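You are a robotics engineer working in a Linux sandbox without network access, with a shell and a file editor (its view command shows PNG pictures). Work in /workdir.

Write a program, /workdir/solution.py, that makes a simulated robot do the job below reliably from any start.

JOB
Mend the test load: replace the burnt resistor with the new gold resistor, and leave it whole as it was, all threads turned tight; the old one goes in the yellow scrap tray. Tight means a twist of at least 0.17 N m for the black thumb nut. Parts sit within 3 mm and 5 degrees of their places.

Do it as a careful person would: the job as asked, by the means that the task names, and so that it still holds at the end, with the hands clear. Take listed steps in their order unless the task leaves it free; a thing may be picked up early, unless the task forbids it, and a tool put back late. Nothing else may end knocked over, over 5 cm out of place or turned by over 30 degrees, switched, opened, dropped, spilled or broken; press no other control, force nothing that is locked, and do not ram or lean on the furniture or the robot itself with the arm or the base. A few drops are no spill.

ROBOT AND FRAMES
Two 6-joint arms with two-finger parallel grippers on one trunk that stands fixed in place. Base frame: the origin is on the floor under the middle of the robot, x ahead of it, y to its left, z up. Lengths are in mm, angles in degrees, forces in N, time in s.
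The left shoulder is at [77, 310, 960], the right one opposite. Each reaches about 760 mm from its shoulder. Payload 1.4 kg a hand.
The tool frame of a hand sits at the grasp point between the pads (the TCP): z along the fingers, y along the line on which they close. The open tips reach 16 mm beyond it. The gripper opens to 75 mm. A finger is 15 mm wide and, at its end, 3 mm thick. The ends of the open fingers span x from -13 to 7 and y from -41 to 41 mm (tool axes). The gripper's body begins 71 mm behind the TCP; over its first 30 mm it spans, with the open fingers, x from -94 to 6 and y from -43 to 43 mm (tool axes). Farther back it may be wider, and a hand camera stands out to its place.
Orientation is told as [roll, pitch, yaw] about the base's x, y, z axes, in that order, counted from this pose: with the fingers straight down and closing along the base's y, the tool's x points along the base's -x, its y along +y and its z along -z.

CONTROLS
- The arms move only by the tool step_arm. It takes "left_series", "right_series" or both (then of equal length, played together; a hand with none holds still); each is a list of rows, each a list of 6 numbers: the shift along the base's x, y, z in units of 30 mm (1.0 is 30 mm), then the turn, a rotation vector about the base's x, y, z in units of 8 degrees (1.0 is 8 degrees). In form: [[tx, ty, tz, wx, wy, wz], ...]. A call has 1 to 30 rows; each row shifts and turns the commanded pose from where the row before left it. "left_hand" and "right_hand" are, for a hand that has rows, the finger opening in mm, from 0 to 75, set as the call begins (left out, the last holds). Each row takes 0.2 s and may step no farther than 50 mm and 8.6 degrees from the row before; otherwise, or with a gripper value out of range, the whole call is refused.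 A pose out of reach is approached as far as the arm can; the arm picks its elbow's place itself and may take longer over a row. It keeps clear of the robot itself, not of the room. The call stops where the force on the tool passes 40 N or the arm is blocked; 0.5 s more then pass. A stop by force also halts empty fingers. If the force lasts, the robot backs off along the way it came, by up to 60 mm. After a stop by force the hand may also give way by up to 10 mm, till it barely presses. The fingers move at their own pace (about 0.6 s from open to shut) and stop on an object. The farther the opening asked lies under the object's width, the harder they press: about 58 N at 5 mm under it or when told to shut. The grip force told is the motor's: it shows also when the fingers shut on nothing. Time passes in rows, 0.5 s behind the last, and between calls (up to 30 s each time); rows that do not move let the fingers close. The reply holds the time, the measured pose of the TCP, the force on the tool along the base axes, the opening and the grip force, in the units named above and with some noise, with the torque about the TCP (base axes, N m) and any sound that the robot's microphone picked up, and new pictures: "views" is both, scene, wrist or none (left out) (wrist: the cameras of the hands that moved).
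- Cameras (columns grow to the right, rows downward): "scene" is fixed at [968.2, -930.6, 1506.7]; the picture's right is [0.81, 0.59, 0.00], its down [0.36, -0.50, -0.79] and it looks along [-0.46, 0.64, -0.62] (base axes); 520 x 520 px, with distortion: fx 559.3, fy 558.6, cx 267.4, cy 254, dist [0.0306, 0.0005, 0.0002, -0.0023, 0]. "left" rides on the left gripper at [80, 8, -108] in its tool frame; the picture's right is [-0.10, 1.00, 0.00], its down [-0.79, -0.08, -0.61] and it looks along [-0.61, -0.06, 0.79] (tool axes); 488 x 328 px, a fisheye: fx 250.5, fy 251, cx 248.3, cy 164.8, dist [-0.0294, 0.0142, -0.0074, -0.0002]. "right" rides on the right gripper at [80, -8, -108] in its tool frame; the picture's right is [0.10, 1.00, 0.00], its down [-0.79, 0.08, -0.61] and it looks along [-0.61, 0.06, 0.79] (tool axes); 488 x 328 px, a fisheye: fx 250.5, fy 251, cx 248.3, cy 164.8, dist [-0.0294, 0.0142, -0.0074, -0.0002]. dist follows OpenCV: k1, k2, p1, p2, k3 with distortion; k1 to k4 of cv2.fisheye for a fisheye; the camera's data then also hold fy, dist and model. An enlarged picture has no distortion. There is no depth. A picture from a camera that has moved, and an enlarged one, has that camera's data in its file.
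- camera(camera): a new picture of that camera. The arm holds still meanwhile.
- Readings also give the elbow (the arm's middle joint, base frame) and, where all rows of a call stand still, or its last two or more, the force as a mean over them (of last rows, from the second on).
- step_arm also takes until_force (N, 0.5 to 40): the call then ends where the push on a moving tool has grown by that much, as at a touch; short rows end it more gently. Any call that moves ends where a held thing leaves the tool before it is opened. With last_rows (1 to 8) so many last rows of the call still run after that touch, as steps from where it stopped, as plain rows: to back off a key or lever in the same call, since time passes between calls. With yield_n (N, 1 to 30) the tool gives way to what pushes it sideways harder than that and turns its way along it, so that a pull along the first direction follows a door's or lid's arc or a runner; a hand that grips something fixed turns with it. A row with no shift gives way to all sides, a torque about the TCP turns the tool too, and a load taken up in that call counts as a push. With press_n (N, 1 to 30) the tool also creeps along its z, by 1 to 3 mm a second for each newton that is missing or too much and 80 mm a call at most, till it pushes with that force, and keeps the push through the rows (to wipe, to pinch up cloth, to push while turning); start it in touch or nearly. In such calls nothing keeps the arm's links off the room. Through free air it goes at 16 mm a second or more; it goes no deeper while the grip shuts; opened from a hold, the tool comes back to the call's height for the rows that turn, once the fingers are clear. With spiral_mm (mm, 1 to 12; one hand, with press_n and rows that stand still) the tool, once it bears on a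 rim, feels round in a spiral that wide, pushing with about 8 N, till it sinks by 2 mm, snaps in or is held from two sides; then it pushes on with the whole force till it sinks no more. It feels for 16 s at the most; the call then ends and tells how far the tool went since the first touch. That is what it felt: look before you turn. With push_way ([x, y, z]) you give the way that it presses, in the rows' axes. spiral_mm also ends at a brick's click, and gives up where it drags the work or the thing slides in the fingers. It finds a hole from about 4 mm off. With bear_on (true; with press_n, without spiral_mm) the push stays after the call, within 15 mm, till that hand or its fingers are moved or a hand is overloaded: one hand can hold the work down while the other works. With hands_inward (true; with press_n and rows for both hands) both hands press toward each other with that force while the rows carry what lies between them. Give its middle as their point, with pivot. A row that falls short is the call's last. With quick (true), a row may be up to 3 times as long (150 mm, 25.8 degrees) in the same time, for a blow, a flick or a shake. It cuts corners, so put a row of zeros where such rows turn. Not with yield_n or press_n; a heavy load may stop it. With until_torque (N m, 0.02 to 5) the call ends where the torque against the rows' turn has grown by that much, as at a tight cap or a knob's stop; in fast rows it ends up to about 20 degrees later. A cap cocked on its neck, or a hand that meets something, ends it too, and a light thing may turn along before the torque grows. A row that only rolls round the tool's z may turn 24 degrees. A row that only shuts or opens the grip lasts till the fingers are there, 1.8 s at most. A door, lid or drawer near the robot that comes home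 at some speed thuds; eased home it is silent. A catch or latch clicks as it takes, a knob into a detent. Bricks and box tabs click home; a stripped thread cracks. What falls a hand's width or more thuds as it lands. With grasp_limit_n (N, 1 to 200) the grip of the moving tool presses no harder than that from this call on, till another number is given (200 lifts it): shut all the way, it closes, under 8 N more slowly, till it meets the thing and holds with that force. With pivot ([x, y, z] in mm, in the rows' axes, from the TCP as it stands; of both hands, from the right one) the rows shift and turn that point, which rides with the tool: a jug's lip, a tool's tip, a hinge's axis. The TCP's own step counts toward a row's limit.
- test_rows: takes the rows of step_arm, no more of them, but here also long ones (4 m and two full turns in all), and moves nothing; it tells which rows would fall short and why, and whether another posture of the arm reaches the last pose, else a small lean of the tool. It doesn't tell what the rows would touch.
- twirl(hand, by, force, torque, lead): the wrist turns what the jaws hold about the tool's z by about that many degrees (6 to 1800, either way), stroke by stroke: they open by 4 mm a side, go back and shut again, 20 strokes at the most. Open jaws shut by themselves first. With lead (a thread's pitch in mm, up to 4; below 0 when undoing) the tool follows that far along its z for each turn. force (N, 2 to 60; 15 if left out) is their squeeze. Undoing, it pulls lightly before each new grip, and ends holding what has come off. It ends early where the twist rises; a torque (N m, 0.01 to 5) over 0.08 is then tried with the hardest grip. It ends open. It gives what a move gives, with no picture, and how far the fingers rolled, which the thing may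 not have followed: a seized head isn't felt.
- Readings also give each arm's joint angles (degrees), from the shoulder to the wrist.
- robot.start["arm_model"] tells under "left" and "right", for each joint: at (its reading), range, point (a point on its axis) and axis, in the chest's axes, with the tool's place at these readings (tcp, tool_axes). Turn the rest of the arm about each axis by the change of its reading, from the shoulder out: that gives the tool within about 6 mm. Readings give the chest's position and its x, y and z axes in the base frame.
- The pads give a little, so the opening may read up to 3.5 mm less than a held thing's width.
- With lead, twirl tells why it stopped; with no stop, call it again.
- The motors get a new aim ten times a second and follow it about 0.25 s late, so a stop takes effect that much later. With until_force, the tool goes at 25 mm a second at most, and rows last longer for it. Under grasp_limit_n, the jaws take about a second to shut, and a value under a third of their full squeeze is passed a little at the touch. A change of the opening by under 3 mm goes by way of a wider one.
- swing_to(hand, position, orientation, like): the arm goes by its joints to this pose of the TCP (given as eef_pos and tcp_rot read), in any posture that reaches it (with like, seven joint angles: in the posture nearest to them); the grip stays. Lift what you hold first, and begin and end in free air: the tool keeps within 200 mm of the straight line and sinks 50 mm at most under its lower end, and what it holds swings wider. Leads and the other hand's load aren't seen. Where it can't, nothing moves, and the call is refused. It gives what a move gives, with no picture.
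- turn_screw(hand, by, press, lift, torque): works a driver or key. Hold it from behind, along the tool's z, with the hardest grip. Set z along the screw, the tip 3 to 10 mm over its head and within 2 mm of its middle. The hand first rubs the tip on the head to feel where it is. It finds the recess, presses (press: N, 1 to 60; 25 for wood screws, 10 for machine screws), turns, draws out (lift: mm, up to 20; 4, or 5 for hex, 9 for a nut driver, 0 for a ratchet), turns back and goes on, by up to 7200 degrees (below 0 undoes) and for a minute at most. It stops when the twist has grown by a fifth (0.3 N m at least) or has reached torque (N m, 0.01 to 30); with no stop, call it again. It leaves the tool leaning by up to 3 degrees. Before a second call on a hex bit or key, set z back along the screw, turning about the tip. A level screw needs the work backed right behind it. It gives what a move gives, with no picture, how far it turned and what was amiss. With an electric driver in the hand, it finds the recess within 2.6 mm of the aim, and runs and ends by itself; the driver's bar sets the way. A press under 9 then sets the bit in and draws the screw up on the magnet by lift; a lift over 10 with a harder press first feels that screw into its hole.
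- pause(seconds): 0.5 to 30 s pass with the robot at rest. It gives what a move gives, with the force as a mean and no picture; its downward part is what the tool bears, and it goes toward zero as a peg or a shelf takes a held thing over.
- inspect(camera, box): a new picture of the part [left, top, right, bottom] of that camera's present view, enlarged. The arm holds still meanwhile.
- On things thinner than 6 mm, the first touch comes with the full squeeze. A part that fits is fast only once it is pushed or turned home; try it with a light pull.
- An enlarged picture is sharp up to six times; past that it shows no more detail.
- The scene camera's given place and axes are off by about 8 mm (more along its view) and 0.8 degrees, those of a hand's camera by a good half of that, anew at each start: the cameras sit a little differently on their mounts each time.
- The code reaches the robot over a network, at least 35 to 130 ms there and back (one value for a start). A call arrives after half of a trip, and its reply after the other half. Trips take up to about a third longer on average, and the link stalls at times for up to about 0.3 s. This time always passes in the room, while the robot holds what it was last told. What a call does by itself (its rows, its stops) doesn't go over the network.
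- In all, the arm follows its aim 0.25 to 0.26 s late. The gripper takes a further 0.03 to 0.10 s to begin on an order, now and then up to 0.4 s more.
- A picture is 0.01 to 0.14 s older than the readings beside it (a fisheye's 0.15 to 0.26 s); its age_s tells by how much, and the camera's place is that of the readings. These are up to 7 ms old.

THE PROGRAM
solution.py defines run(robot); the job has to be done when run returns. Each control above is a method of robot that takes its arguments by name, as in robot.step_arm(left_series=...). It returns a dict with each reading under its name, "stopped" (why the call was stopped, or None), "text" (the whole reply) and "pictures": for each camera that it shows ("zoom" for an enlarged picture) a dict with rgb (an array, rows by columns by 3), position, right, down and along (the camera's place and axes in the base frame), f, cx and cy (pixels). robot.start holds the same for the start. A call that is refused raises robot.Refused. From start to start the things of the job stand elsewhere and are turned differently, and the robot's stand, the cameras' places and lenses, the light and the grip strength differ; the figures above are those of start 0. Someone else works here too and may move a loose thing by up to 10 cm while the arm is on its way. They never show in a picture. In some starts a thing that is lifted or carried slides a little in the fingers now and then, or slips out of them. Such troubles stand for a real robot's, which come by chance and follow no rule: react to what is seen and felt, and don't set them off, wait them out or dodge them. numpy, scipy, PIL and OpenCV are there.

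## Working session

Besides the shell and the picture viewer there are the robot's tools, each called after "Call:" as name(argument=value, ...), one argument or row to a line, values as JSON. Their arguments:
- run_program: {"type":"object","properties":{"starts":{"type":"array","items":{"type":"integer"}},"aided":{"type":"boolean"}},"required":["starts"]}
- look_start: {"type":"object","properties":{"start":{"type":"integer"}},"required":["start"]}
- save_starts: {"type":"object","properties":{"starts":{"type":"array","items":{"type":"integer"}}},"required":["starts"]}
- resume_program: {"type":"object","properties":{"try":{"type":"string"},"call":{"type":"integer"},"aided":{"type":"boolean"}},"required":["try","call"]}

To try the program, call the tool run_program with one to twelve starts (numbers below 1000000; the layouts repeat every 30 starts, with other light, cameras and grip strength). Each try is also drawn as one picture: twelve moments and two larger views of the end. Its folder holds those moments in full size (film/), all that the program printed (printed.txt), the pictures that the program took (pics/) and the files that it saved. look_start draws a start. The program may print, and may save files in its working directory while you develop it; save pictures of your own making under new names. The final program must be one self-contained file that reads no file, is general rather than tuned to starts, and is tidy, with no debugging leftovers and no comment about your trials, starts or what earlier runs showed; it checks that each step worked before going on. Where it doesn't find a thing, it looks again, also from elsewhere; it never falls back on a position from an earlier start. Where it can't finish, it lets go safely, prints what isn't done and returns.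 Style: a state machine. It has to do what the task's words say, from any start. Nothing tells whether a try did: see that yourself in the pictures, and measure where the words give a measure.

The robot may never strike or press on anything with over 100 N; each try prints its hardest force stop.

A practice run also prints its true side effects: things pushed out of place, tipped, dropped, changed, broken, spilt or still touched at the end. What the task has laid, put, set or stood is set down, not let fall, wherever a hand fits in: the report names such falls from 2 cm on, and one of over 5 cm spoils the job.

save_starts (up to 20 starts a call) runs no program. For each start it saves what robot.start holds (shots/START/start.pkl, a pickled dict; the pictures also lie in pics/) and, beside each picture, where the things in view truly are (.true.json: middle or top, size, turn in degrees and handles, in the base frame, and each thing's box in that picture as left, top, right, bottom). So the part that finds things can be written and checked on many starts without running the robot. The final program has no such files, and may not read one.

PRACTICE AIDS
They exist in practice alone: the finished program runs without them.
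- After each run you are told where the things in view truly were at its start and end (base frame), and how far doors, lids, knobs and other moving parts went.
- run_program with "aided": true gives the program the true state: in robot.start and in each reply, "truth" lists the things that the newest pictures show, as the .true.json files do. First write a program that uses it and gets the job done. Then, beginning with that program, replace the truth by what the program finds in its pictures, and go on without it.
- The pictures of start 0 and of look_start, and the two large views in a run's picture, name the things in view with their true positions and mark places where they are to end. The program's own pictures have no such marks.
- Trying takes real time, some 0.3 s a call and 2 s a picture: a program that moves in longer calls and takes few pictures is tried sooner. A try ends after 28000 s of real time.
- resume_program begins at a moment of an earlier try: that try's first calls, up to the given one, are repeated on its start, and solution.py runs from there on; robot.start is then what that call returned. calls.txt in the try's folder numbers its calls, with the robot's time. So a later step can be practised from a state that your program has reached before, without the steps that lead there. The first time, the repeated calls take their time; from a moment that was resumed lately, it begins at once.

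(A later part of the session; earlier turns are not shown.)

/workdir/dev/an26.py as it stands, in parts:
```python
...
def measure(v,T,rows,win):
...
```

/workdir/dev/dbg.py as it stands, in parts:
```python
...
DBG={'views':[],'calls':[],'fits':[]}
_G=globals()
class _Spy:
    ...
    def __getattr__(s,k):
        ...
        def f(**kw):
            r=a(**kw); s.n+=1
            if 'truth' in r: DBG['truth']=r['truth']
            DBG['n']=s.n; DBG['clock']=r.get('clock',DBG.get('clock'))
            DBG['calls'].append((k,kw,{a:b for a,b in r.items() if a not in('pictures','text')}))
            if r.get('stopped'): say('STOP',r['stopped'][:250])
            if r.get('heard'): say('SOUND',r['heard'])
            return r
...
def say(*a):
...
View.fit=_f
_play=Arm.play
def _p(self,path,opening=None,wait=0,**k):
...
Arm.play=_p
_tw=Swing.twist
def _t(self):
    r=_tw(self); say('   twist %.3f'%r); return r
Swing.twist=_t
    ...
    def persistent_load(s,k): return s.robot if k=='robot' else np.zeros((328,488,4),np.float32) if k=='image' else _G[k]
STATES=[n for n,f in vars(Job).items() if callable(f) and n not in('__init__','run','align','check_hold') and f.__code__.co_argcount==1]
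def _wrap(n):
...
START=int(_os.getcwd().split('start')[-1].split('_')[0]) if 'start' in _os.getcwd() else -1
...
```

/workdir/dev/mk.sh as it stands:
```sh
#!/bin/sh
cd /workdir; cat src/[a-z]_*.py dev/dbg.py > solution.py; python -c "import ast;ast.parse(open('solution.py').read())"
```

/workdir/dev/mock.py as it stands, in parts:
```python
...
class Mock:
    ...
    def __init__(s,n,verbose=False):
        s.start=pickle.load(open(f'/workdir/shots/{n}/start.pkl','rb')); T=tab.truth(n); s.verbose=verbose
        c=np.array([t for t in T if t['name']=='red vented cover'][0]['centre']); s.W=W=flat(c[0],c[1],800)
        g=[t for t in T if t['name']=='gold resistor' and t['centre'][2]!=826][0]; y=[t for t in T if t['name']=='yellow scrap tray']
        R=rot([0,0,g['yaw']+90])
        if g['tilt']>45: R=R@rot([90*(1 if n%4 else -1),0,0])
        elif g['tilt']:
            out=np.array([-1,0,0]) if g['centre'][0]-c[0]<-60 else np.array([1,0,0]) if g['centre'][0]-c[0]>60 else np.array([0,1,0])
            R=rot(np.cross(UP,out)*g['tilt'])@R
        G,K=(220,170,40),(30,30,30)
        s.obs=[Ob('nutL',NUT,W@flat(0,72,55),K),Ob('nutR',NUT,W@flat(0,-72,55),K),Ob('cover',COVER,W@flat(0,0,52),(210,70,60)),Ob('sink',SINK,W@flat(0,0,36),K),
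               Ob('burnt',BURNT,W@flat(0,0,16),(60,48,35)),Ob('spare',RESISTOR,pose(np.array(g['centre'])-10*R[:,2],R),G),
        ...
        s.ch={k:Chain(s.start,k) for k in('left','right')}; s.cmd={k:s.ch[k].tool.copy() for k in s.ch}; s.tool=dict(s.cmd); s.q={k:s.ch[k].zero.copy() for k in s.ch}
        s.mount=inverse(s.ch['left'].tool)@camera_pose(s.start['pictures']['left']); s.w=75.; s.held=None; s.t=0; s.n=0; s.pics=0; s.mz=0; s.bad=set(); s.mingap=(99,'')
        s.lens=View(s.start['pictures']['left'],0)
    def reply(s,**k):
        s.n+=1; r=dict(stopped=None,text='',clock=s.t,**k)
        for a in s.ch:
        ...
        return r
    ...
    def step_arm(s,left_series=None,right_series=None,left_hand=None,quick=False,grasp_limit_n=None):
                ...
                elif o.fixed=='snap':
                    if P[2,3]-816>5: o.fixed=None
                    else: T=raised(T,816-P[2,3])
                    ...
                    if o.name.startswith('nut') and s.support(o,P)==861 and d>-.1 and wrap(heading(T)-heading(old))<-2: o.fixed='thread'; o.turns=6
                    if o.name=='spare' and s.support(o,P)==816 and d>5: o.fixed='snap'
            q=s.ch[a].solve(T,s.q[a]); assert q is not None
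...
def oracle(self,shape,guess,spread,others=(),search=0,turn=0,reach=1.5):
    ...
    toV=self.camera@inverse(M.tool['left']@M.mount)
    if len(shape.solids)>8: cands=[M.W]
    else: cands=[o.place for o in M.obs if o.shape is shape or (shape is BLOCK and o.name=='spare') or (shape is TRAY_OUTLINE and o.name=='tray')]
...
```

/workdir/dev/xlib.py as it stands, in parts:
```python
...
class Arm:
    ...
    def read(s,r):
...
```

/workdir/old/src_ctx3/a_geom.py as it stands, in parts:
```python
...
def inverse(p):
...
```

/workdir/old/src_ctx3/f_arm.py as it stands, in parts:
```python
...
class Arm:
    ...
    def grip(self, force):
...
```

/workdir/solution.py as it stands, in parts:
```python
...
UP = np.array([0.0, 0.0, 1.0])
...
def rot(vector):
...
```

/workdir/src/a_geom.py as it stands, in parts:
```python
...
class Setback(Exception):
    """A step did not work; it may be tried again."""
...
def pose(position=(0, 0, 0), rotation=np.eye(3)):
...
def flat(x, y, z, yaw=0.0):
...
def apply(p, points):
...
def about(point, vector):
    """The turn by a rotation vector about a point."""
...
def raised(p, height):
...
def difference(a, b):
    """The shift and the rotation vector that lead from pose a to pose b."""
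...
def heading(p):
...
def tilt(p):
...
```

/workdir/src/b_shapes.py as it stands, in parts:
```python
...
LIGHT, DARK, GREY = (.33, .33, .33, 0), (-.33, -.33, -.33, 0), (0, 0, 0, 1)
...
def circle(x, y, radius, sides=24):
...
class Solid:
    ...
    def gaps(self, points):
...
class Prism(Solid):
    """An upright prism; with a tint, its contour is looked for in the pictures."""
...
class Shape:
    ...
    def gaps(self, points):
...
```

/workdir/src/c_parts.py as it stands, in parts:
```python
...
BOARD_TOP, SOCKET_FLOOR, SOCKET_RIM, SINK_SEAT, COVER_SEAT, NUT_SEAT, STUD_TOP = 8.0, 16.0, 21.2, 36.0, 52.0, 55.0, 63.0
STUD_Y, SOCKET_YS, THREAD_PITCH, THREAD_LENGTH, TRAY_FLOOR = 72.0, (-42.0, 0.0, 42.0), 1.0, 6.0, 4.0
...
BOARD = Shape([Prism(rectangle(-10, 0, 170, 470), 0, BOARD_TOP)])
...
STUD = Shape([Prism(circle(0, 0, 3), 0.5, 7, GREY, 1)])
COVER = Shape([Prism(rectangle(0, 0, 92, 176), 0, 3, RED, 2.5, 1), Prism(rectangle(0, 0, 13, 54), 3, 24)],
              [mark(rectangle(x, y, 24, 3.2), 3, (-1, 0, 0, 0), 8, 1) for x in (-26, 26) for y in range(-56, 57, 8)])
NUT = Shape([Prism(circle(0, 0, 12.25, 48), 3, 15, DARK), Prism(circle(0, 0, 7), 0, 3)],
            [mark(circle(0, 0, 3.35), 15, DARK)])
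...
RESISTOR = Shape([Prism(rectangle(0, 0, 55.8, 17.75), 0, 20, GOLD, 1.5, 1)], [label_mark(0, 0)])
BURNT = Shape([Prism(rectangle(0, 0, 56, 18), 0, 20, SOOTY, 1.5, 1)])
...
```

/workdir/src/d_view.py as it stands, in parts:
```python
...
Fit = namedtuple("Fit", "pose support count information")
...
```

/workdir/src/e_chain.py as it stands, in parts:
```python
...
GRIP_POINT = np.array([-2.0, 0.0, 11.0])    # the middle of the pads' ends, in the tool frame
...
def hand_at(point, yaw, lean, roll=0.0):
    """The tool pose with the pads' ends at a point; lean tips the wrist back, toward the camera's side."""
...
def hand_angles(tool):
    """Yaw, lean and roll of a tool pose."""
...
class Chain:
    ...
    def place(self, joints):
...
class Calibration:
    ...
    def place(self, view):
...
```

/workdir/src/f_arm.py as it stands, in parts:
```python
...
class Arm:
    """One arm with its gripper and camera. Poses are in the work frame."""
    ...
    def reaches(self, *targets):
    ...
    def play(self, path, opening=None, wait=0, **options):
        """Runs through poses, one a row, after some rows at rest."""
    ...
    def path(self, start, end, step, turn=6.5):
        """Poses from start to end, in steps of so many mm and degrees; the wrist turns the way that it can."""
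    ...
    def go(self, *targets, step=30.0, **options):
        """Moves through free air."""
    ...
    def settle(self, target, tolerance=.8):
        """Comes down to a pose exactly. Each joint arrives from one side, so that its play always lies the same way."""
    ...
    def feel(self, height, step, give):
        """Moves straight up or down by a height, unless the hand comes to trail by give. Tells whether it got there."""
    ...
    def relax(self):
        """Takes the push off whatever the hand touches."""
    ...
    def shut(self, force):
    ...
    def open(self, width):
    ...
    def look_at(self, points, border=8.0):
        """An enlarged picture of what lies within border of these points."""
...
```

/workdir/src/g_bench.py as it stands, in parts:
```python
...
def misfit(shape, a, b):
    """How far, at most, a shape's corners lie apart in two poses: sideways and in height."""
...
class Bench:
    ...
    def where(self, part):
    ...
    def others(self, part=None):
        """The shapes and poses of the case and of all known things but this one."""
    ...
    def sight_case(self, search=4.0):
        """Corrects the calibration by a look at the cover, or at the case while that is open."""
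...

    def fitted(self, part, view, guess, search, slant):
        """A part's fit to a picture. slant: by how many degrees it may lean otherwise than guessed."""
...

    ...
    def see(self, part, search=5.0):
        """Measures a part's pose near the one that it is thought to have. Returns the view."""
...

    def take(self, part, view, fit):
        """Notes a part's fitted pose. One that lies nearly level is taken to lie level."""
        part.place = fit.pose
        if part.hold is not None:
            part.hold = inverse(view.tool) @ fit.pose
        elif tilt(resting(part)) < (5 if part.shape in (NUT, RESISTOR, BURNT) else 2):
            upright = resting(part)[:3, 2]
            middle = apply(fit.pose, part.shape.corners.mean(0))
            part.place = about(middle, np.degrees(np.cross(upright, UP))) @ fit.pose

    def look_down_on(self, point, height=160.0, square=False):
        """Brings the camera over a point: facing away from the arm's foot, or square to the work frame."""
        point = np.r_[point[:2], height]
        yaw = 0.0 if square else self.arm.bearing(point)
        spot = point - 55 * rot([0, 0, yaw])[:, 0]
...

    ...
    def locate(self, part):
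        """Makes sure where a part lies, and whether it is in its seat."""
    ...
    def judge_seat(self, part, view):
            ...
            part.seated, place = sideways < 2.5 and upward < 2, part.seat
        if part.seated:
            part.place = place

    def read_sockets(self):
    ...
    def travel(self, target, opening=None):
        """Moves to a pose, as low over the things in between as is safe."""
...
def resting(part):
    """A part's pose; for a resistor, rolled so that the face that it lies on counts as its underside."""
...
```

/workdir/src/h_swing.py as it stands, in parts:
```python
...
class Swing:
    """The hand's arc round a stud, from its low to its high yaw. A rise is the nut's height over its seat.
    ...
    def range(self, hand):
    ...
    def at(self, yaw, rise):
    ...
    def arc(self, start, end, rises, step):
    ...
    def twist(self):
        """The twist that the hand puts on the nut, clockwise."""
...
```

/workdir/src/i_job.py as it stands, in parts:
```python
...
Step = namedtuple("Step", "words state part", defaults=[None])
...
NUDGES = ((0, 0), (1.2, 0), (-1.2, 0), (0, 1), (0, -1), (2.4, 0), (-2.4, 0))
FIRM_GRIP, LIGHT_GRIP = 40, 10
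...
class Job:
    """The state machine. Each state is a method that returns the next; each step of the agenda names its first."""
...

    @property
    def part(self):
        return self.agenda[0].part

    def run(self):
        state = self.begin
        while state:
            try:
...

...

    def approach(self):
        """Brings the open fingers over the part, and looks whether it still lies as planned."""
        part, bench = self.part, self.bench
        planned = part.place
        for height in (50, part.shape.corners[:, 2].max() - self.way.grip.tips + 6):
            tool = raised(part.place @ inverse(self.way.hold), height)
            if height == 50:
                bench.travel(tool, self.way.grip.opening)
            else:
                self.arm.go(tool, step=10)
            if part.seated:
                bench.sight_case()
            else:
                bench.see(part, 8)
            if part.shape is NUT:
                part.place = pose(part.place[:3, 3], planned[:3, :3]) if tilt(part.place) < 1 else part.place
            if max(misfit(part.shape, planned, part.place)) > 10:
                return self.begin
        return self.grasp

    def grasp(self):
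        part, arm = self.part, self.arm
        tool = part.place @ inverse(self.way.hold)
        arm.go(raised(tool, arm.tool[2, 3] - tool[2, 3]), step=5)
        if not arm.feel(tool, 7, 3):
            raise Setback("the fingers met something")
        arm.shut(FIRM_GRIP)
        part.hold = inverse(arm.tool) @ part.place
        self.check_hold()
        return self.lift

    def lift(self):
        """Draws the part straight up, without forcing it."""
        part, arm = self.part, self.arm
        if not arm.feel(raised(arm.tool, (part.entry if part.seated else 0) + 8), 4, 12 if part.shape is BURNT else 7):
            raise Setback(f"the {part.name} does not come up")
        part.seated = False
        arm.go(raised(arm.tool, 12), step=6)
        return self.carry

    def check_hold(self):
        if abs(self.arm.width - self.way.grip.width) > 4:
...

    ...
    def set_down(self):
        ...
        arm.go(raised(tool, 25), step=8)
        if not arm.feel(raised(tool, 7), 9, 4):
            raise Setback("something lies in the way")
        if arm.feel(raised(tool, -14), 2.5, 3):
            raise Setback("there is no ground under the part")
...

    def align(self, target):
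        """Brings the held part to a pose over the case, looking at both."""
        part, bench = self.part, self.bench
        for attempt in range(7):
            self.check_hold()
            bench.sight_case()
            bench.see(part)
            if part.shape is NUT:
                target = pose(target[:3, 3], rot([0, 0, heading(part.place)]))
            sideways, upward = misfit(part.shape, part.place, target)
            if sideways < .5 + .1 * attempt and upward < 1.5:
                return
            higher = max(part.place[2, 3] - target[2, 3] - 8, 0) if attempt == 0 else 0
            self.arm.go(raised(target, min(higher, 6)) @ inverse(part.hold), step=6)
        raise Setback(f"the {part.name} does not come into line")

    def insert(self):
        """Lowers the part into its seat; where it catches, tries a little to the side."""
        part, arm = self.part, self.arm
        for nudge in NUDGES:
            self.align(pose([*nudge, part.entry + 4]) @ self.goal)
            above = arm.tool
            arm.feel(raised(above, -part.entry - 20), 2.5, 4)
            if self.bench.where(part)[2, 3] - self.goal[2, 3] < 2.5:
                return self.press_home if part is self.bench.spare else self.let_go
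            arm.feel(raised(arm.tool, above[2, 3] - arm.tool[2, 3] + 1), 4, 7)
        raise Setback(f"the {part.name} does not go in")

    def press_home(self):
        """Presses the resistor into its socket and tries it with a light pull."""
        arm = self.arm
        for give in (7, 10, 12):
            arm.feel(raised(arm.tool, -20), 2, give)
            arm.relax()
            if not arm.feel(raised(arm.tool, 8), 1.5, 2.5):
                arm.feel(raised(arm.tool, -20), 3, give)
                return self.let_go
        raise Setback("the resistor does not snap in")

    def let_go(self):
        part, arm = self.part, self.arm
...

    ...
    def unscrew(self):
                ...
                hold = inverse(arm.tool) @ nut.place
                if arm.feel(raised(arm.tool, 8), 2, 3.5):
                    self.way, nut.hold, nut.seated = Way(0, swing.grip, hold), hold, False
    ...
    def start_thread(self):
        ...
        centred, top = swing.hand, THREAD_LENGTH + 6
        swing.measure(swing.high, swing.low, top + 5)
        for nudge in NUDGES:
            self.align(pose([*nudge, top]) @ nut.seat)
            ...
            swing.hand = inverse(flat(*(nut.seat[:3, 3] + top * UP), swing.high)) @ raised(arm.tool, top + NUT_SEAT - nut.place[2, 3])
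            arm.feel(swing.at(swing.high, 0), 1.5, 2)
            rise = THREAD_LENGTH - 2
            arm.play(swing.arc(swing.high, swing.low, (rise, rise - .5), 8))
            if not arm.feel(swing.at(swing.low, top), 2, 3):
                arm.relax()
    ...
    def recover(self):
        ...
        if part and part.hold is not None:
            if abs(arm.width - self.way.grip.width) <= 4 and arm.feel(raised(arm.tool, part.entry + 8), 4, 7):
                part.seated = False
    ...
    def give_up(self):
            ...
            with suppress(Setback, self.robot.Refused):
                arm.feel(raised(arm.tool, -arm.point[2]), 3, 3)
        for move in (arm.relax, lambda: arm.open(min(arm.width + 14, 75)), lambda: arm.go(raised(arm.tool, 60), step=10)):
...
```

```bash
cd /workdir; python - <<'E'
s=open('src/i_job.py').read()
def sub(a,b,n=1):
    global s
    assert s.count(a)>=1,a
    s=s.replace(a,b) if n==0 else s.replace(a,b,n)
def between(a,b,new):
    global s
    i=s.index(a); j=s.index(b,i); s=s[:i]+new+s[j:]
sub('''        if part.seated:
            return self.run_down if part.shape is NUT else self.finish
''','''        if part.seated and (part is not bench.spare or self.arm.sounds[-1:] == ["snap"]):
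            return self.run_down if part.shape is NUT else self.finish
''')
between("    def approach(self):","    def check_hold(",'''    def approach(self):
        """Brings the open fingers over the part, and looks whether it still lies as planned."""
        part, bench = self.part, self.bench
        planned = part.place
        for height in (50, self.hover):
            tool = raised(part.place @ inverse(self.way.hold), height)
            if height == 50:
                bench.travel(tool, self.way.grip.opening)
            else:
                self.arm.go(raised(tool, 6), step=12)
                self.arm.settle(tool, 3)
            if part.seated:
                bench.sight_case()
            else:
                bench.see(part, 8)
            if part.shape is NUT:
                part.place = pose(part.place[:3, 3], planned[:3, :3]) if tilt(part.place) < 1 else part.place
            if max(misfit(part.shape, planned, part.place)) > 10:
                return self.begin
        return self.grasp

    def grasp(self):
        part, arm = self.part, self.arm
        arm.settle(raised(part.place @ inverse(self.way.hold), self.hover))
        if not arm.feel(-self.hover, 7, 3):
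            raise Setback("the fingers met something")
        arm.shut(FIRM_GRIP)
        part.hold = inverse(arm.tool) @ part.place
        self.check_hold()
        return self.lift

    def lift(self):
        """Draws the part straight up, without forcing it."""
        part, arm = self.part, self.arm
        if not arm.feel((part.entry if part.seated else 0) + 8, 4, 12 if part.shape is BURNT else 7):
            raise Setback(f"the {part.name} does not come up")
        part.seated = False
        arm.go(raised(arm.tool, 12), step=6)
        return self.carry

''')
sub('''    def run(self):
        state''','''    @property
    def hover(self):
        """The height over their hold at which the fingers are clear of the part."""
        return self.part.shape.corners[:, 2].max() - self.way.grip.tips + 6

    def run(self):
        state''')
sub('''        if not arm.feel(raised(tool, 7), 9, 4):
            raise Setback("something lies in the way")
        if arm.feel(raised(tool, -14), 2.5, 3):''','''        if not arm.feel(tool[2, 3] + 7 - arm.tool[2, 3], 9, 4.5):
            raise Setback("something lies in the way")
        if arm.feel(-21, 2.5, 2.5):''')
between("    def align(self, target):","    def let_go(",'''    def align(self, target):
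        """Brings the held part to a pose over the case, looking at both."""
        part, bench = self.part, self.bench
        for attempt in range(7):
            self.check_hold()
            bench.sight_case()
            bench.see(part)
            if part.shape is NUT:
                target = pose(target[:3, 3], rot([0, 0, heading(part.place)]))
            sideways, upward = misfit(part.shape, part.place, target)
            if attempt and sideways < .45 + .15 * attempt and upward < 2:
                return
            self.arm.settle(raised(target, 2 * (upward > 8)) @ inverse(part.hold), .5)
        raise Setback(f"the {part.name} does not come into line")

    def insert(self):
        """Lowers the part into its seat; where it catches, tries a little to the side."""
        part, arm = self.part, self.arm
        for nudge in NUDGES:
            self.align(pose([*nudge, part.entry + 4]) @ self.goal)
            above = arm.tool
            arm.feel(-part.entry - 20, 2.5, 3)
            if self.bench.where(part)[2, 3] - self.goal[2, 3] < 2.5:
                return self.press_home if part is self.bench.spare else self.let_go
            arm.relax()
            arm.feel(above[2, 3] - arm.tool[2, 3], 4, 7)
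        raise Setback(f"the {part.name} does not go in")

    def press_home(self):
        """Presses the resistor down till its socket is heard to snap."""
        for _ in range(6):
            if self.arm.sounds[-1:] == ["snap"]:
                return self.let_go
            self.arm.feel(-1.4, 2, 2)
        raise Setback("the resistor does not snap in")

''')
sub("if arm.feel(raised(arm.tool, 8), 2, 3.5):","if arm.feel(8, 2, 3.5):")
sub('''            arm.feel(swing.at(swing.high, 0), 1.5, 2)
            rise = THREAD_LENGTH - 2
            arm.play(swing.arc(swing.high, swing.low, (rise, rise - .5), 8))
            if not arm.feel(swing.at(swing.low, top), 2, 3):''','''            arm.feel(-top, 1.5, 2)
            rise = THREAD_LENGTH - 2
            arm.play(swing.arc(swing.high, swing.low, (rise, rise - .5), 8))
            arm.relax()
            if not arm.feel(7, 1.8, 3):''')
sub('''        swing.measure(swing.high, swing.low, top + 5)
''','''        bench.travel(swing.at(swing.high, top + 14))
        bench.sight_stud(nut)
        swing.measure(swing.high, swing.low, top + 5)
''')
sub("arm.feel(raised(arm.tool, part.entry + 8), 4, 7)","arm.feel(part.entry + 8, 4, 7)")
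sub("arm.feel(raised(arm.tool, -arm.point[2]), 3, 3)","arm.feel(-arm.point[2], 3, 3)")
open('src/i_job.py','w').write(s)

s=open('src/g_bench.py').read()
sub('''    def fitted(self, part,''','''    def sight_stud(self, nut):
        """Sets a nut's seat by its stud, which has play in the cover's hole."""
        view = self.sight_case(8)
        fit = view.fit(STUD, nut.seat, [2, 2, .05, .05, .05, .05], [(nut.shape, self.where(nut))], 2.5)
        if fit.support > .4:
            nut.seat = flat(*fit.pose[:2, 3], NUT_SEAT)

    def fitted(self, part,''')
between("    def take(self, part, view, fit):","    def look_down_on(",'''    def take(self, part, view, fit):
        """Notes a part's fitted pose. One that lies nearly level is taken to lie level, a small one on its ground."""
        part.place, small = fit.pose, part.shape in (NUT, RESISTOR, BURNT)
        if part.hold is not None:
            part.hold = inverse(view.tool) @ fit.pose
        elif tilt(resting(part)) < (5 if small else 2):
            middle = apply(fit.pose, part.shape.corners.mean(0))
            part.place = about(middle, np.degrees(np.cross(resting(part)[:3, 2], UP))) @ fit.pose
            ground = BOARD_TOP * (BOARD.gaps(np.array([[*middle[:2], 4]]))[0] < 0)
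            over, ray = apply(part.place, part.shape.corners)[:, 2].min() - ground, middle - view.eye
            if small and abs(over) < 6.5:
                part.place = pose(-over * ray / ray[2]) @ part.place

''')
open('src/g_bench.py','w').write(s)

s=open('dev/dbg.py').read()
sub("say('SOUND',r['heard'])","say('SOUND',r['heard'],'|',[l for l in r['text'].split('\\n') if 'heard' in l or 'sound' in l])")
sub("            r=a(**kw); s.n+=1\n","            if DBG.get('clock',0)>CAP or _os.path.exists('/workdir/tmp/ABORT') or _os.path.exists('ABORT'): raise RuntimeError('aborted')\n            r=a(**kw); s.n+=1\n")
sub("_G=globals()","_G=globals(); CAP=1500")
between("_play=Arm.play","_tw=Swing","""_drive=Arm.drive
def _p(self,plan,opening=None,**k):
    _drive(self,plan,opening,**k); f=_sys._getframe(1); who=[]
    while f and len(who)<2:
        if f.f_code.co_name!='play': who.append(f.f_code.co_name)
        f=f.f_back
    say('  ','.'.join(who[::-1]),'at',self.point.round(1),hand_angles(self.tool).round(),'err',difference(self.calibration.tool(self.aim),self.tool).round(1),'F',self.force,'M',self.moment,'w',self.width,self.squeeze)
Arm.drive=_p
def nuts_true(): return [(t['centre'],t.get('yaw'),t.get('tilt')) for t in DBG.get('truth') or [] if 'nut' in t['name']]
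""")
sub("say('   twist %.3f'%r)","say('   twist %.3f'%r,nuts_true())")
sub("'align','check_hold')","'align','check_hold','hover')")
open('dev/dbg.py','w').write(s)
E
cat > dev/extra.py <<'E'
def _turner(self,nut):
    arm=self.arm
    self.bench.locate(nut)
    swing=Swing(self.bench,nut); swing.measure(swing.low,swing.high,6,swing.grip.opening)
    mid=(swing.low+swing.high)/2; say('RANGE',swing.low,swing.high)
    def turn(by,force,step,limit=9,fast=False,**k):
        a=mid-by/2; say('TURN',by,force,step,limit,fast,k)
        arm.go(swing.at(a,0),step=4); arm.shut(force); arm.look_at(apply(nut.seat,NUT.corners)); swing.twist()
        if fast:
            try: arm.play(swing.arc(a,a+by,(0,0),step),**k)
            except Setback as e: say('stop',e)
            swing.twist(); arm.play([],wait=3); swing.twist()
        else:
            for yaw in np.arange(a,a+by,step*np.sign(by))[1:]:
                arm.play([swing.at(yaw,0)])
                if abs(swing.twist())>limit: break
        arm.look_at(apply(nut.seat,NUT.corners)); swing.twist()
        arm.relax(); swing.twist(); arm.open(40); arm.look_at(apply(nut.seat,NUT.corners)); swing.twist()
    return turn
def exp_a(self):
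    turn=_turner(self,self.bench.nuts[0])
    turn(30,40,2)
    for limit in (.3,.5): turn(-70,40,2,limit); turn(30,40,2)
    turn(-70,40,2,.8); turn(-40,70,2,1.5); turn(40,70,3)
    return self.finish
def exp_b(self):
    turn=_turner(self,self.bench.nuts[1])
    turn(40,40,4)
    for f in (6,10,14,20,28): turn(-60 if f==6 else -24,f,4); turn(-80,f,22,fast=True,quick=True)
    turn(40,60,3)
    return self.finish
def exp_u(self):
    turn=_turner(self,self.bench.nuts[0])
    turn(40,40,4)
    for step,t in ((2,.2),(4,.2),(8,.2),(3,.3)): turn(-80,40,step,fast=True,until_torque=t); turn(40,40,4)
    return self.finish
def exp_c(self):
    arm,bench=self.arm,self.bench; rng=np.random.default_rng(1)
    def true():
        v=arm.look_at(apply(bench.cover.seat,COVER.corners),8); f=v.fit(COVER,bench.cover.seat,[6,6,6,2,2,2],bench.others(bench.cover),4,1,2)
        say('TRUE',apply(bench.cover.seat@inverse(f.pose)@v.tool,GRIP_POINT),'read',arm.point)
    for point,yaw in (((0,0,105),0),((0,-60,105),-90),((0,70,105),40)):
        T=hand_at(np.array(point,float),yaw,22)
        if not arm.reaches(T): T=hand_at(np.array(point,float),yaw,34)
        say('POSE',point,yaw); arm.go(raised(T,15),opening=50); arm.settle(T); bench.sight_case()
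        for k in range(5):
            arm.go(pose(rng.uniform(-25,25,3)*[1,1,0]+[0,0,15])@T); true(); arm.settle(T,.5); true()
        for d in ((1,0),(0,1),(-1,0),(0,-1),(.5,.5)):
            say('SHIFT',d); arm.settle(pose([*d,0])@T,.5); true()
        for k in range(4): arm.feel(-5,2.6,3); true()
        for k in range(2): arm.feel(8,4.1,7); true()
    return self.finish
EXP={2:exp_a,6:exp_b,28:exp_u,10:exp_c,4:exp_c}.get(START)
_init=Job.__init__
def _i(self,robot):
    _init(self,robot); A=self.agenda
    if EXP: self.agenda=A[:3]+[Step('exp',self.exp)]
    else: self.agenda=A[:4]+[A[4],A[-3],A[-1]]
if EXP: Job.exp=EXP; EXP.__name__='exp'
Job.__init__=_i; CAP=700
E
sh dev/mk.sh; rm -f tmp/ABORT
```

```text
(no output)
```

```bash
cd /workdir; python - <<'E'
s=open('dev/mock.py').read()
s=s.replace("s.n+=1; r=dict(stopped=None,text='',clock=s.t,**k)","s.n+=1; r=dict(stopped=None,text='',clock=s.t,heard=s.heard,**k); s.heard=None")
s=s.replace("s.w=75.; s.held=None;","s.w=75.; s.heard=None; s.held=None;")
s=s.replace("if P[2,3]-816>5: o.fixed=None","if P[2,3]-816>3: o.fixed=None; s.heard='pop'")
s=s.replace("and d>5: o.fixed='snap'","and d>2: o.fixed='snap'; s.heard='snap'")
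s=s.replace("    if len(shape.solids)>8: cands=[M.W]","    if shape is STUD: return Fit(guess,.9,20,info)\n    if len(shape.solids)>8: cands=[M.W]")
open('dev/mock.py','w').write(s)
s=open('dev/extra.py').read()
s=s.replace("    else: self.agenda=A[:4]+[A[4],A[-3],A[-1]]","    else: self.agenda=A[:4]+([A[4],A[-3],A[-1]] if START==14 else [A[5],A[-2],A[-1]])")
open('dev/extra.py','w').write(s)
E
time python dev/mock.py 2 2>&1 | tail
```

```text
Could not take off the left thumb nut: the fingers lost the nut
Could not take off the left thumb nut: the fingers lost the nut
Could not take off the left thumb nut: the fingers lost the nut
Could not take off the left thumb nut: the fingers lost the nut
Could not take off the left thumb nut: the fingers lost the nut
Could not take off the left thumb nut: the fingers lost the nut
Not done: take off the left thumb nut; take off the right thumb nut; take off the cover; find the burnt resistor; take out the heat sink; read the labels; put the burnt resistor in the scrap tray; fit the new resistor; fit the heat sink; fit the cover; fit the left thumb nut; fit the right thumb nut; take the hand clear
2 calls 145 pics 64 t 234 cpu 12 set() (np.float64(1.6), 'nutL', 60) spare [-45. 167.   8.] -171 nuts [np.float64(3.0), 0]
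    
real	0m12.547s
user	0m18.302s
sys	0m0.369s
```

```bash
cd /workdir; python - <<'E'
s=open('src/c_parts.py').read()
s=s.replace("[Prism(circle(0, 0, 12.25, 48), 3, 15, DARK), Prism(circle(0, 0, 7), 0, 3)]","[Prism(circle(0, 0, 7), 0, 3), Prism(circle(0, 0, 12.25, 48), 3, 15, DARK)]")
open('src/c_parts.py','w').write(s)
E
time python dev/mock.py 2 2>&1 | tail; sh dev/mk.sh
```

```text
The test load is mended.
2 calls 723 pics 161 t 973 cpu 28 set() (np.float64(2.4), 'case', 273) spare [ 0.1  0.1 16. ] 0 nuts [np.float64(-0.03), np.float64(-0.04)]
    left >[-72   0]-60/[-3 20] right>[-72  50]-30/[-17  28] cover>[  0 340]0/[ 0 22] heat >[  0 472]90/[ 0 22] burnt>[   0 -175]-60/[-60  36] new r>[ 30 146]-20/[70 22] new r>[0 0]0/[ 0 22] heat >[0 0]0/[-90  22] cover>[0 0]0/[ 0 22] left >[ 0 72]-90/[-30  22] swing180 right>[  0 -72]-75/[-45  22] swing100
real	0m28.259s
user	0m34.:00s
sys	0m0.260s
```

Call:
run_program(
  starts=[2,6,28,10,4,14,5],
  aided=true,
)

```text
start 2: the program ran to its end; ended at 232 s after 242 calls; force stops 0; side effects: none; picture: runs/013_start2/film.png
truly, at the start (base frame, mm): black heat sink middle [410.0, 0.0, 844.0], turned -90.0 degrees; red vented cover middle [410.0, 0.0, 864.0], turned -90.0 degrees; gold resistor middle [410.0, 42.0, 826.0], turned -90.0 degrees; gold resistor middle [365.0, 167.0, 818.0], turned 99.0 degrees; gold resistor middle [410.0, -42.0, 826.0], turned -90.0 degrees; black thumb nut middle [410.0, 72.0, 863.0], turned -90.0 degrees; black thumb nut middle [410.0, -72.0, 863.0], turned -90.0 degrees; scrap tray top [410.0, -175.0, 812.0], turned -90.0 degrees; yellow scrap tray middle [410.0, -175.0, 821.0], turned -90.0 degrees; test load case middle [410.0, 0.0, 835.0],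 turned -90.0 degrees; teal kit board middle [400.0, 0.0, 806.0], turned -90.0 degrees; tester contact arm middle [600.0, 444.0, 834.0], turned to -40.0 degrees (shut -40.0, open 0.0); coin cell tester middle [590.0, 420.0, 811.0], turned -90.0 degrees; coin cell marked A middle [565.0, 300.0, 802.0], turned 30.0 degrees; coin cell marked B middle [553.0, 264.0, 802.0], turned 30.0 degrees; coin cell marked C middle [565.0, 228.0, 802.0], turned 30.0 degrees
truly, at the end (base frame, mm): black heat sink middle [410.0, 0.0, 844.0], turned -90.0 degrees; red vented cover middle [410.0, 0.0, 864.0], turned -90.0 degrees; gold resistor middle [410.0, 42.0, 826.0], turned -90.0 degrees; gold resistor middle [365.0, 167.0, 818.0], turned 99.0 degrees; gold resistor middle [410.0, -42.0, 826.0], turned -90.0 degrees; black thumb nut middle [410.0, 72.0, 863.0], turned -133.0 degrees; black thumb nut middle [410.0, -72.0, 863.0], turned -90.0 degrees; burnt resistor middle [410.0, 0.0, 826.0], turned -90.0 degrees; scrap tray top [410.0, -175.0, 812.0], turned -90.0 degrees; test load case middle [410.0, 0.0, 835.0], turned -90.0 degrees; teal kit board middle [400.0, 0.0, 806.0], turned -90.0 degrees; coin cell marked C middle [565.0, 228.0, 802.0], turned 30.0 degrees; coin cell marked B middle [553.0, 264.0, 802.0], turned 30.0 degrees; yellow scrap tray middle [410.0, -175.0, 821.0], turned -90.0 degrees; coin cell marked A middle [565.0, 300.0, 802.0], turned 30.0 degrees; mini USB plug middle [696.0, 74.0, 811.0], turned -178.0 degrees
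truly, parts that move: tester contact arm turns from -40 (shut) to 0 (open) degrees: -40 at the start, -40 to -40 on the way, -40 at the end; power source slide switch slides from 0 (shut) to 3 (open) mm: 0 at the start, 0 to 0 on the way, 0 at the end

start 6: the program ran to its end; ended at 186 s after 174 calls; force stops 0; side effects: none; picture: runs/013_start6/film.png
truly, at the start (base frame, mm): black heat sink middle [460.0, 150.0, 844.0], turned -90.0 degrees; red vented cover middle [460.0, 150.0, 864.0], turned -90.0 degrees; gold resistor middle [460.0, 192.0, 826.0], turned -90.0 degrees; gold resistor middle [508.0, 359.0, 818.0], turned -86.0 degrees; gold resistor middle [460.0, 108.0, 826.0], turned -90.0 degrees; black thumb nut middle [460.0, 222.0, 863.0], turned -90.0 degrees; black thumb nut middle [460.0, 78.0, 863.0], turned -90.0 degrees; burnt resistor middle [460.0, 150.0, 826.0], turned -90.0 degrees; scrap tray top [460.0, -25.0, 812.0], turned -90.0 degrees; test load leaflet middle [428.0, -441.0, 933.0], turned -92.0 degrees; test load case middle [460.0, 150.0, 835.0], turned -90.0 degrees; teal kit board middle [450.0, 150.0, 806.0], turned -90.0 degrees; flux pen middle [576.0, -235.0, 806.0], turned -88.0 degrees; yellow scrap tray middle [460.0, -25.0, 821.0], turned -90.0 degrees; blue heat mat middle [650.0, -235.0, 801.0], turned -90.0 degrees; blue repair board middle [655.0, -235.0, 804.0], turned -90.0 degrees
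truly, at the end (base frame, mm): black heat sink middle [460.0, 150.0, 844.0], turned -90.0 degrees; red vented cover middle [460.0, 150.0, 864.0], turned -90.0 degrees; gold resistor middle [460.0, 192.0, 826.0], turned -90.0 degrees; gold resistor middle [508.0, 359.0, 818.0], turned -86.0 degrees; gold resistor middle [460.0, 108.0, 826.0], turned -90.0 degrees; black thumb nut middle [460.0, 222.0, 863.0], turned -90.0 degrees; black thumb nut middle [460.0, 78.0, 863.0], turned -83.0 degrees; burnt resistor middle [460.0, 150.0, 826.0], turned -90.0 degrees; scrap tray top [460.0, -25.0, 812.0], turned -90.0 degrees; test load case middle [460.0, 150.0, 835.0], turned -90.0 degrees; teal kit board middle [450.0, 150.0, 806.0], turned -90.0 degrees; yellow scrap tray middle [460.0, -25.0, 821.0], turned -90.0 degrees; test load leaflet middle [428.0, -441.0, 933.0], turned -92.0 degrees; flux brush middle [631.0, -103.0, 806.0], turned -10.0 degrees; flux pen middle [576.0, -235.0, 806.0], turned -88.0 degrees; dark red radio development board middle [748.0, 155.0, 808.0], turned 2.0 degrees

start 28: the program ran to its end; ended at 160 s after 140 calls; force stops 0; side effects: none; picture: runs/013_start28/film.png
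truly, at the start (base frame, mm): black heat sink middle [460.0, 50.0, 844.0], turned -90.0 degrees; red vented cover middle [460.0, 50.0, 864.0], turned -90.0 degrees; gold resistor middle [460.0, 92.0, 826.0], turned -90.0 degrees; gold resistor middle [373.0, -40.0, 818.0], turned 178.0 degrees; gold resistor middle [460.0, 8.0, 826.0], turned -90.0 degrees; black thumb nut middle [460.0, 122.0, 863.0], turned -90.0 degrees; black thumb nut middle [460.0, -22.0, 863.0], turned -90.0 degrees; burnt resistor middle [460.0, 50.0, 826.0], turned -90.0 degrees; scrap tray top [460.0, -125.0, 812.0], turned -90.0 degrees; test load leaflet middle [429.0, -474.0, 933.0], turned -91.0 degrees; yellow scrap tray middle [460.0, -125.0, 821.0], turned -90.0 degrees; flux pen middle [576.0, -335.0, 806.0], turned -88.0 degrees; test load case middle [460.0, 50.0, 835.0], turned -90.0 degrees; teal kit board middle [450.0, 50.0, 806.0], turned -90.0 degrees; blue heat mat middle [650.0, -335.0, 801.0], turned -90.0 degrees; flux brush middle [631.0, -203.0, 806.0], turned -10.0 degrees
truly, at the end (base frame, mm): black heat sink middle [460.0, 50.0, 844.0], turned -90.0 degrees; red vented cover middle [460.0, 50.0, 864.0], turned -90.0 degrees; gold resistor middle [460.0, 92.0, 826.0], turned -90.0 degrees; gold resistor middle [373.0, -40.0, 818.0], turned 178.0 degrees; gold resistor middle [460.0, 8.0, 826.0], turned -90.0 degrees; black thumb nut middle [459.0, 122.0, 863.0], turned -77.0 degrees; black thumb nut middle [460.0, -22.0, 863.0], turned -90.0 degrees; burnt resistor middle [460.0, 50.0, 826.0], turned -90.0 degrees; scrap tray top [460.0, -125.0, 812.0], turned -90.0 degrees; test load case middle [460.0, 50.0, 835.0], turned -90.0 degrees; teal kit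 board middle [450.0, 50.0, 806.0], turned -90.0 degrees; test load leaflet middle [429.0, -474.0, 933.0], turned -91.0 degrees; coin cell marked C middle [615.0, 278.0, 802.0], turned 30.0 degrees; yellow scrap tray middle [460.0, -125.0, 821.0], turned -90.0 degrees; coin cell marked B middle [603.0, 314.0, 802.0], turned 30.0 degrees; flux pen middle [576.0, -335.0, 806.0], turned -88.0 degrees

start 10: the program ran to its end; ended at 269 s after 223 calls; force stops 0; side effects: none; picture: runs/013_start10/film.png
truly, at the start (base frame, mm): black heat sink middle [360.0, 100.0, 844.0], turned -90.0 degrees; red vented cover middle [360.0, 100.0, 864.0], turned -90.0 degrees; gold resistor middle [360.0, 142.0, 826.0], turned -90.0 degrees; gold resistor middle [288.0, 320.0, 818.0], turned -78.0 degrees; black thumb nut middle [360.0, 172.0, 863.0], turned -90.0 degrees; black thumb nut middle [360.0, 28.0, 863.0], turned -90.0 degrees; burnt resistor middle [360.0, 100.0, 826.0], turned -90.0 degrees; scrap tray top [360.0, -75.0, 812.0], turned -90.0 degrees; flux pen middle [476.0, -285.0, 806.0], turned -88.0 degrees; blue heat mat middle [550.0, -285.0, 801.0], turned -90.0 degrees; blue repair board middle [555.0, -285.0, 804.0], turned -90.0 degrees; flux brush middle [531.0, -153.0, 806.0], turned -10.0 degrees; clogged fume filter middle [680.0, -272.0, 882.0], turned -90.0 degrees; soldering iron cord middle [608.0, -453.0, 807.0]; fume fan middle [700.0, -272.0, 869.0], turned -90.0 degrees; alcohol dispenser middle [640.0, -135.0, 842.0], turned -90.0 degrees
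truly, at the end (base frame, mm): black heat sink middle [360.0, 100.0, 844.0], turned -90.0 degrees; red vented cover middle [360.0, 100.0, 864.0], turned -90.0 degrees; gold resistor middle [360.0, 142.0, 826.0], turned -90.0 degrees; gold resistor middle [288.0, 320.0, 818.0], turned -78.0 degrees; gold resistor middle [360.0, 58.0, 826.0], turned -90.0 degrees; black thumb nut middle [360.0, 172.0, 863.0], turned -90.0 degrees; black thumb nut middle [360.0, 28.0, 863.0], turned -90.0 degrees; burnt resistor middle [360.0, 100.0, 826.0], turned -90.0 degrees; scrap tray top [360.0, -75.0, 812.0], turned -90.0 degrees; flux pen middle [476.0, -285.0, 806.0], turned -88.0 degrees; blue heat mat middle [550.0, -285.0, 801.0], turned -90.0 degrees; blue repair board middle [555.0, -285.0, 804.0], turned -90.0 degrees; test load case middle [360.0, 100.0, 835.0], turned -90.0 degrees; teal kit board middle [350.0, 100.0, 806.0], turned -90.0 degrees; flux brush middle [531.0, -153.0, 806.0], turned -10.0 degrees; clogged fume filter middle [680.0, -272.0, 882.0], turned -90.0 degrees

start 4: the program ran to its end; ended at 262 s after 225 calls; force stops 0; side effects: none; picture: runs/013_start4/film.png
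truly, at the start (base frame, mm): black heat sink middle [510.0, 150.0, 844.0], turned -90.0 degrees; red vented cover middle [510.0, 150.0, 864.0], turned -90.0 degrees; gold resistor middle [510.0, 192.0, 826.0], turned -90.0 degrees; gold resistor middle [430.0, 177.0, 818.0], turned 30.0 degrees; gold resistor middle [510.0, 108.0, 826.0], turned -90.0 degrees; black thumb nut middle [510.0, 222.0, 863.0], turned -90.0 degrees; black thumb nut middle [510.0, 78.0, 863.0], turned -90.0 degrees; burnt resistor middle [510.0, 150.0, 826.0], turned -90.0 degrees; scrap tray top [510.0, -25.0, 812.0], turned -90.0 degrees; test load leaflet middle [488.0, -409.0, 933.0], turned -91.0 degrees; test load case middle [510.0, 150.0, 835.0], turned -90.0 degrees; teal kit board middle [500.0, 150.0, 806.0], turned -90.0 degrees; flux pen middle [626.0, -235.0, 806.0], turned -88.0 degrees; yellow scrap tray middle [510.0, -25.0, 821.0], turned -90.0 degrees; blue heat mat middle [700.0, -235.0, 801.0], turned -90.0 degrees; blue repair board middle [705.0, -235.0, 804.0], turned -90.0 degrees
truly, at the end (base frame, mm): black heat sink middle [510.0, 150.0, 844.0], turned -90.0 degrees; red vented cover middle [510.0, 150.0, 864.0], turned -90.0 degrees; gold resistor middle [510.0, 192.0, 826.0], turned -90.0 degrees; gold resistor middle [430.0, 177.0, 818.0], turned 30.0 degrees; gold resistor middle [510.0, 108.0, 826.0], turned -90.0 degrees; black thumb nut middle [510.0, 222.0, 863.0], turned -90.0 degrees; black thumb nut middle [510.0, 78.0, 863.0], turned -90.0 degrees; burnt resistor middle [510.0, 150.0, 826.0], turned -90.0 degrees; scrap tray top [510.0, -25.0, 812.0], turned -90.0 degrees; test load case middle [510.0, 150.0, 835.0], turned -90.0 degrees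; teal kit board middle [500.0, 150.0, 806.0], turned -90.0 degrees; test load leaflet middle [488.0, -409.0, 933.0], turned -91.0 degrees; coin cell marked C middle [665.0, 378.0, 802.0], turned 30.0 degrees; yellow scrap tray middle [510.0, -25.0, 821.0], turned -90.0 degrees; coin cell marked B middle [653.0, 414.0, 802.0], turned 30.0 degrees; mini USB plug middle [796.0, 224.0, 811.0], turned -178.0 degrees

start 14: the program ran to its end; ended at 649 s after 475 calls; force stops 0; side effects: none; picture: runs/013_start14/film.png
truly, at the start (base frame, mm): black heat sink middle [360.0, 100.0, 844.0], turned -90.0 degrees; red vented cover middle [360.0, 100.0, 864.0], turned -90.0 degrees; gold resistor middle [260.0, 123.0, 817.0], turned -94.0 degrees; black thumb nut middle [360.0, 172.0, 863.0], turned -90.0 degrees; black thumb nut middle [360.0, 28.0, 863.0], turned -90.0 degrees; burnt resistor middle [360.0, 100.0, 826.0], turned -90.0 degrees; scrap tray top [360.0, -75.0, 812.0], turned -90.0 degrees; flux pen middle [476.0, -285.0, 806.0], turned -88.0 degrees; blue heat mat middle [550.0, -285.0, 801.0], turned -90.0 degrees; blue repair board middle [555.0, -285.0, 804.0], turned -90.0 degrees; flux brush middle [531.0, -153.0, 806.0], turned -10.0 degrees; clogged fume filter middle [680.0, -272.0, 882.0], turned -90.0 degrees; test load leaflet middle [344.0, -421.0, 933.0], turned -90.0 degrees; soldering iron cord middle [608.0, -453.0, 807.0]; fume fan middle [700.0, -272.0, 869.0], turned -90.0 degrees; alcohol dispenser middle [640.0, -135.0, 842.0], turned -90.0 degrees
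truly, at the end (base frame, mm): black heat sink middle [361.0, 138.0, 848.0], turned -90.0 degrees; red vented cover middle [362.0, 137.0, 868.0], turned -90.0 degrees; gold resistor middle [362.0, 181.0, 831.0], turned -90.0 degrees; gold resistor middle [258.0, 123.0, 817.0], turned -92.0 degrees; gold resistor middle [362.0, 97.0, 828.0], turned -90.0 degrees; black thumb nut middle [361.0, 193.0, 868.0], turned 136.0 degrees; black thumb nut middle [362.0, 65.0, 864.0], turned -90.0 degrees; burnt resistor middle [362.0, 139.0, 830.0], turned -90.0 degrees; scrap tray top [360.0, -75.0, 812.0], turned -90.0 degrees; flux pen middle [476.0, -285.0, 806.0], turned -88.0 degrees; blue heat mat middle [550.0, -285.0, 801.0], turned -90.0 degrees; blue repair board middle [555.0, -285.0, 804.0], turned -90.0 degrees; test load case middle [362.0, 138.0, 839.0], turned -90.0 degrees; teal kit board middle [350.0, 100.0, 806.0], turned -90.0 degrees; flux brush middle [531.0, -153.0, 806.0], turned -10.0 degrees; clogged fume filter middle [680.0, -272.0, 882.0], turned -90.0 degrees
Could not fit the left thumb nut: the case does not show where it should be
Could not fit the left thumb nut: the left thumb nut does not come into line
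Could not fit the left thumb nut: the hand has no room to turn the nut
Could not fit the left thumb nut: the hand has no room to turn the nut
Could not fit the left thumb nut: the hand has no room to turn the nut
Could not fit the left thumb nut: the hand has no room to turn the nut
Could not fit the left thumb nut: the hand has no room to turn the nut
Not done: fit the left thumb nut; take the hand clear

start 5: the program ran to its end; ended at 559 s after 304 calls; force stops 0; side effects: none; picture: runs/013_start5/film.png
truly, at the start (base frame, mm): black heat sink middle [510.0, 100.0, 844.0], turned -90.0 degrees; red vented cover middle [510.0, 100.0, 864.0], turned -90.0 degrees; gold resistor middle [510.0, 142.0, 826.0], turned -90.0 degrees; gold resistor middle [407.0, 98.0, 816.0], turned 136.0 degrees; gold resistor middle [510.0, 58.0, 826.0], turned -90.0 degrees; black thumb nut middle [510.0, 172.0, 863.0], turned -90.0 degrees; black thumb nut middle [510.0, 28.0, 863.0], turned -90.0 degrees; burnt resistor middle [510.0, 100.0, 826.0], turned -90.0 degrees; test load leaflet middle [493.0, -453.0, 933.0], turned -92.0 degrees; test load case middle [510.0, 100.0, 835.0], turned -90.0 degrees; teal kit board middle [500.0, 100.0, 806.0], turned -90.0 degrees; yellow scrap tray middle [510.0, -75.0, 821.0], turned -90.0 degrees; flux pen middle [626.0, -285.0, 806.0], turned -88.0 degrees; blue heat mat middle [700.0, -285.0, 801.0], turned -90.0 degrees; blue repair board middle [705.0, -285.0, 804.0], turned -90.0 degrees
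truly, at the end (base frame, mm): black heat sink middle [510.0, 100.0, 844.0], turned -90.0 degrees; red vented cover middle [510.0, 100.0, 864.0], turned -90.0 degrees; gold resistor middle [510.0, 142.0, 826.0], turned -90.0 degrees; gold resistor middle [405.0, 98.0, 816.0], turned 138.0 degrees; gold resistor middle [510.0, 58.0, 826.0], turned -90.0 degrees; black thumb nut middle [510.0, 172.0, 863.0], turned -90.0 degrees; black thumb nut middle [510.0, 28.0, 863.0], turned -106.0 degrees; burnt resistor middle [510.0, 100.0, 826.0], turned -90.0 degrees; scrap tray top [510.0, -75.0, 812.0], turned -90.0 degrees; test load case middle [510.0, 100.0, 835.0], turned -90.0 degrees; teal kit board middle [500.0, 100.0, 806.0], turned -90.0 degrees; test load leaflet middle [493.0, -453.0, 933.0], turned -92.0 degrees; yellow scrap tray middle [510.0, -75.0, 821.0], turned -90.0 degrees; flux pen middle [626.0, -285.0, 806.0], turned -88.0 degrees; coin cell marked C middle [665.0, 328.0, 802.0], turned 30.0 degrees; coin cell marked B middle [653.0, 364.0, 802.0], turned 30.0 degrees
truly, parts that move: power source slide switch slides from 0 (shut) to 3 (open) mm: 0 at the start, 0 to 0 on the way, 0 at the end; BTN0 button slides from 0 (shut) to 1 (open) mm: -0 at the start, -0 to -0 on the way, -0 at the end
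The test load is mended.
```

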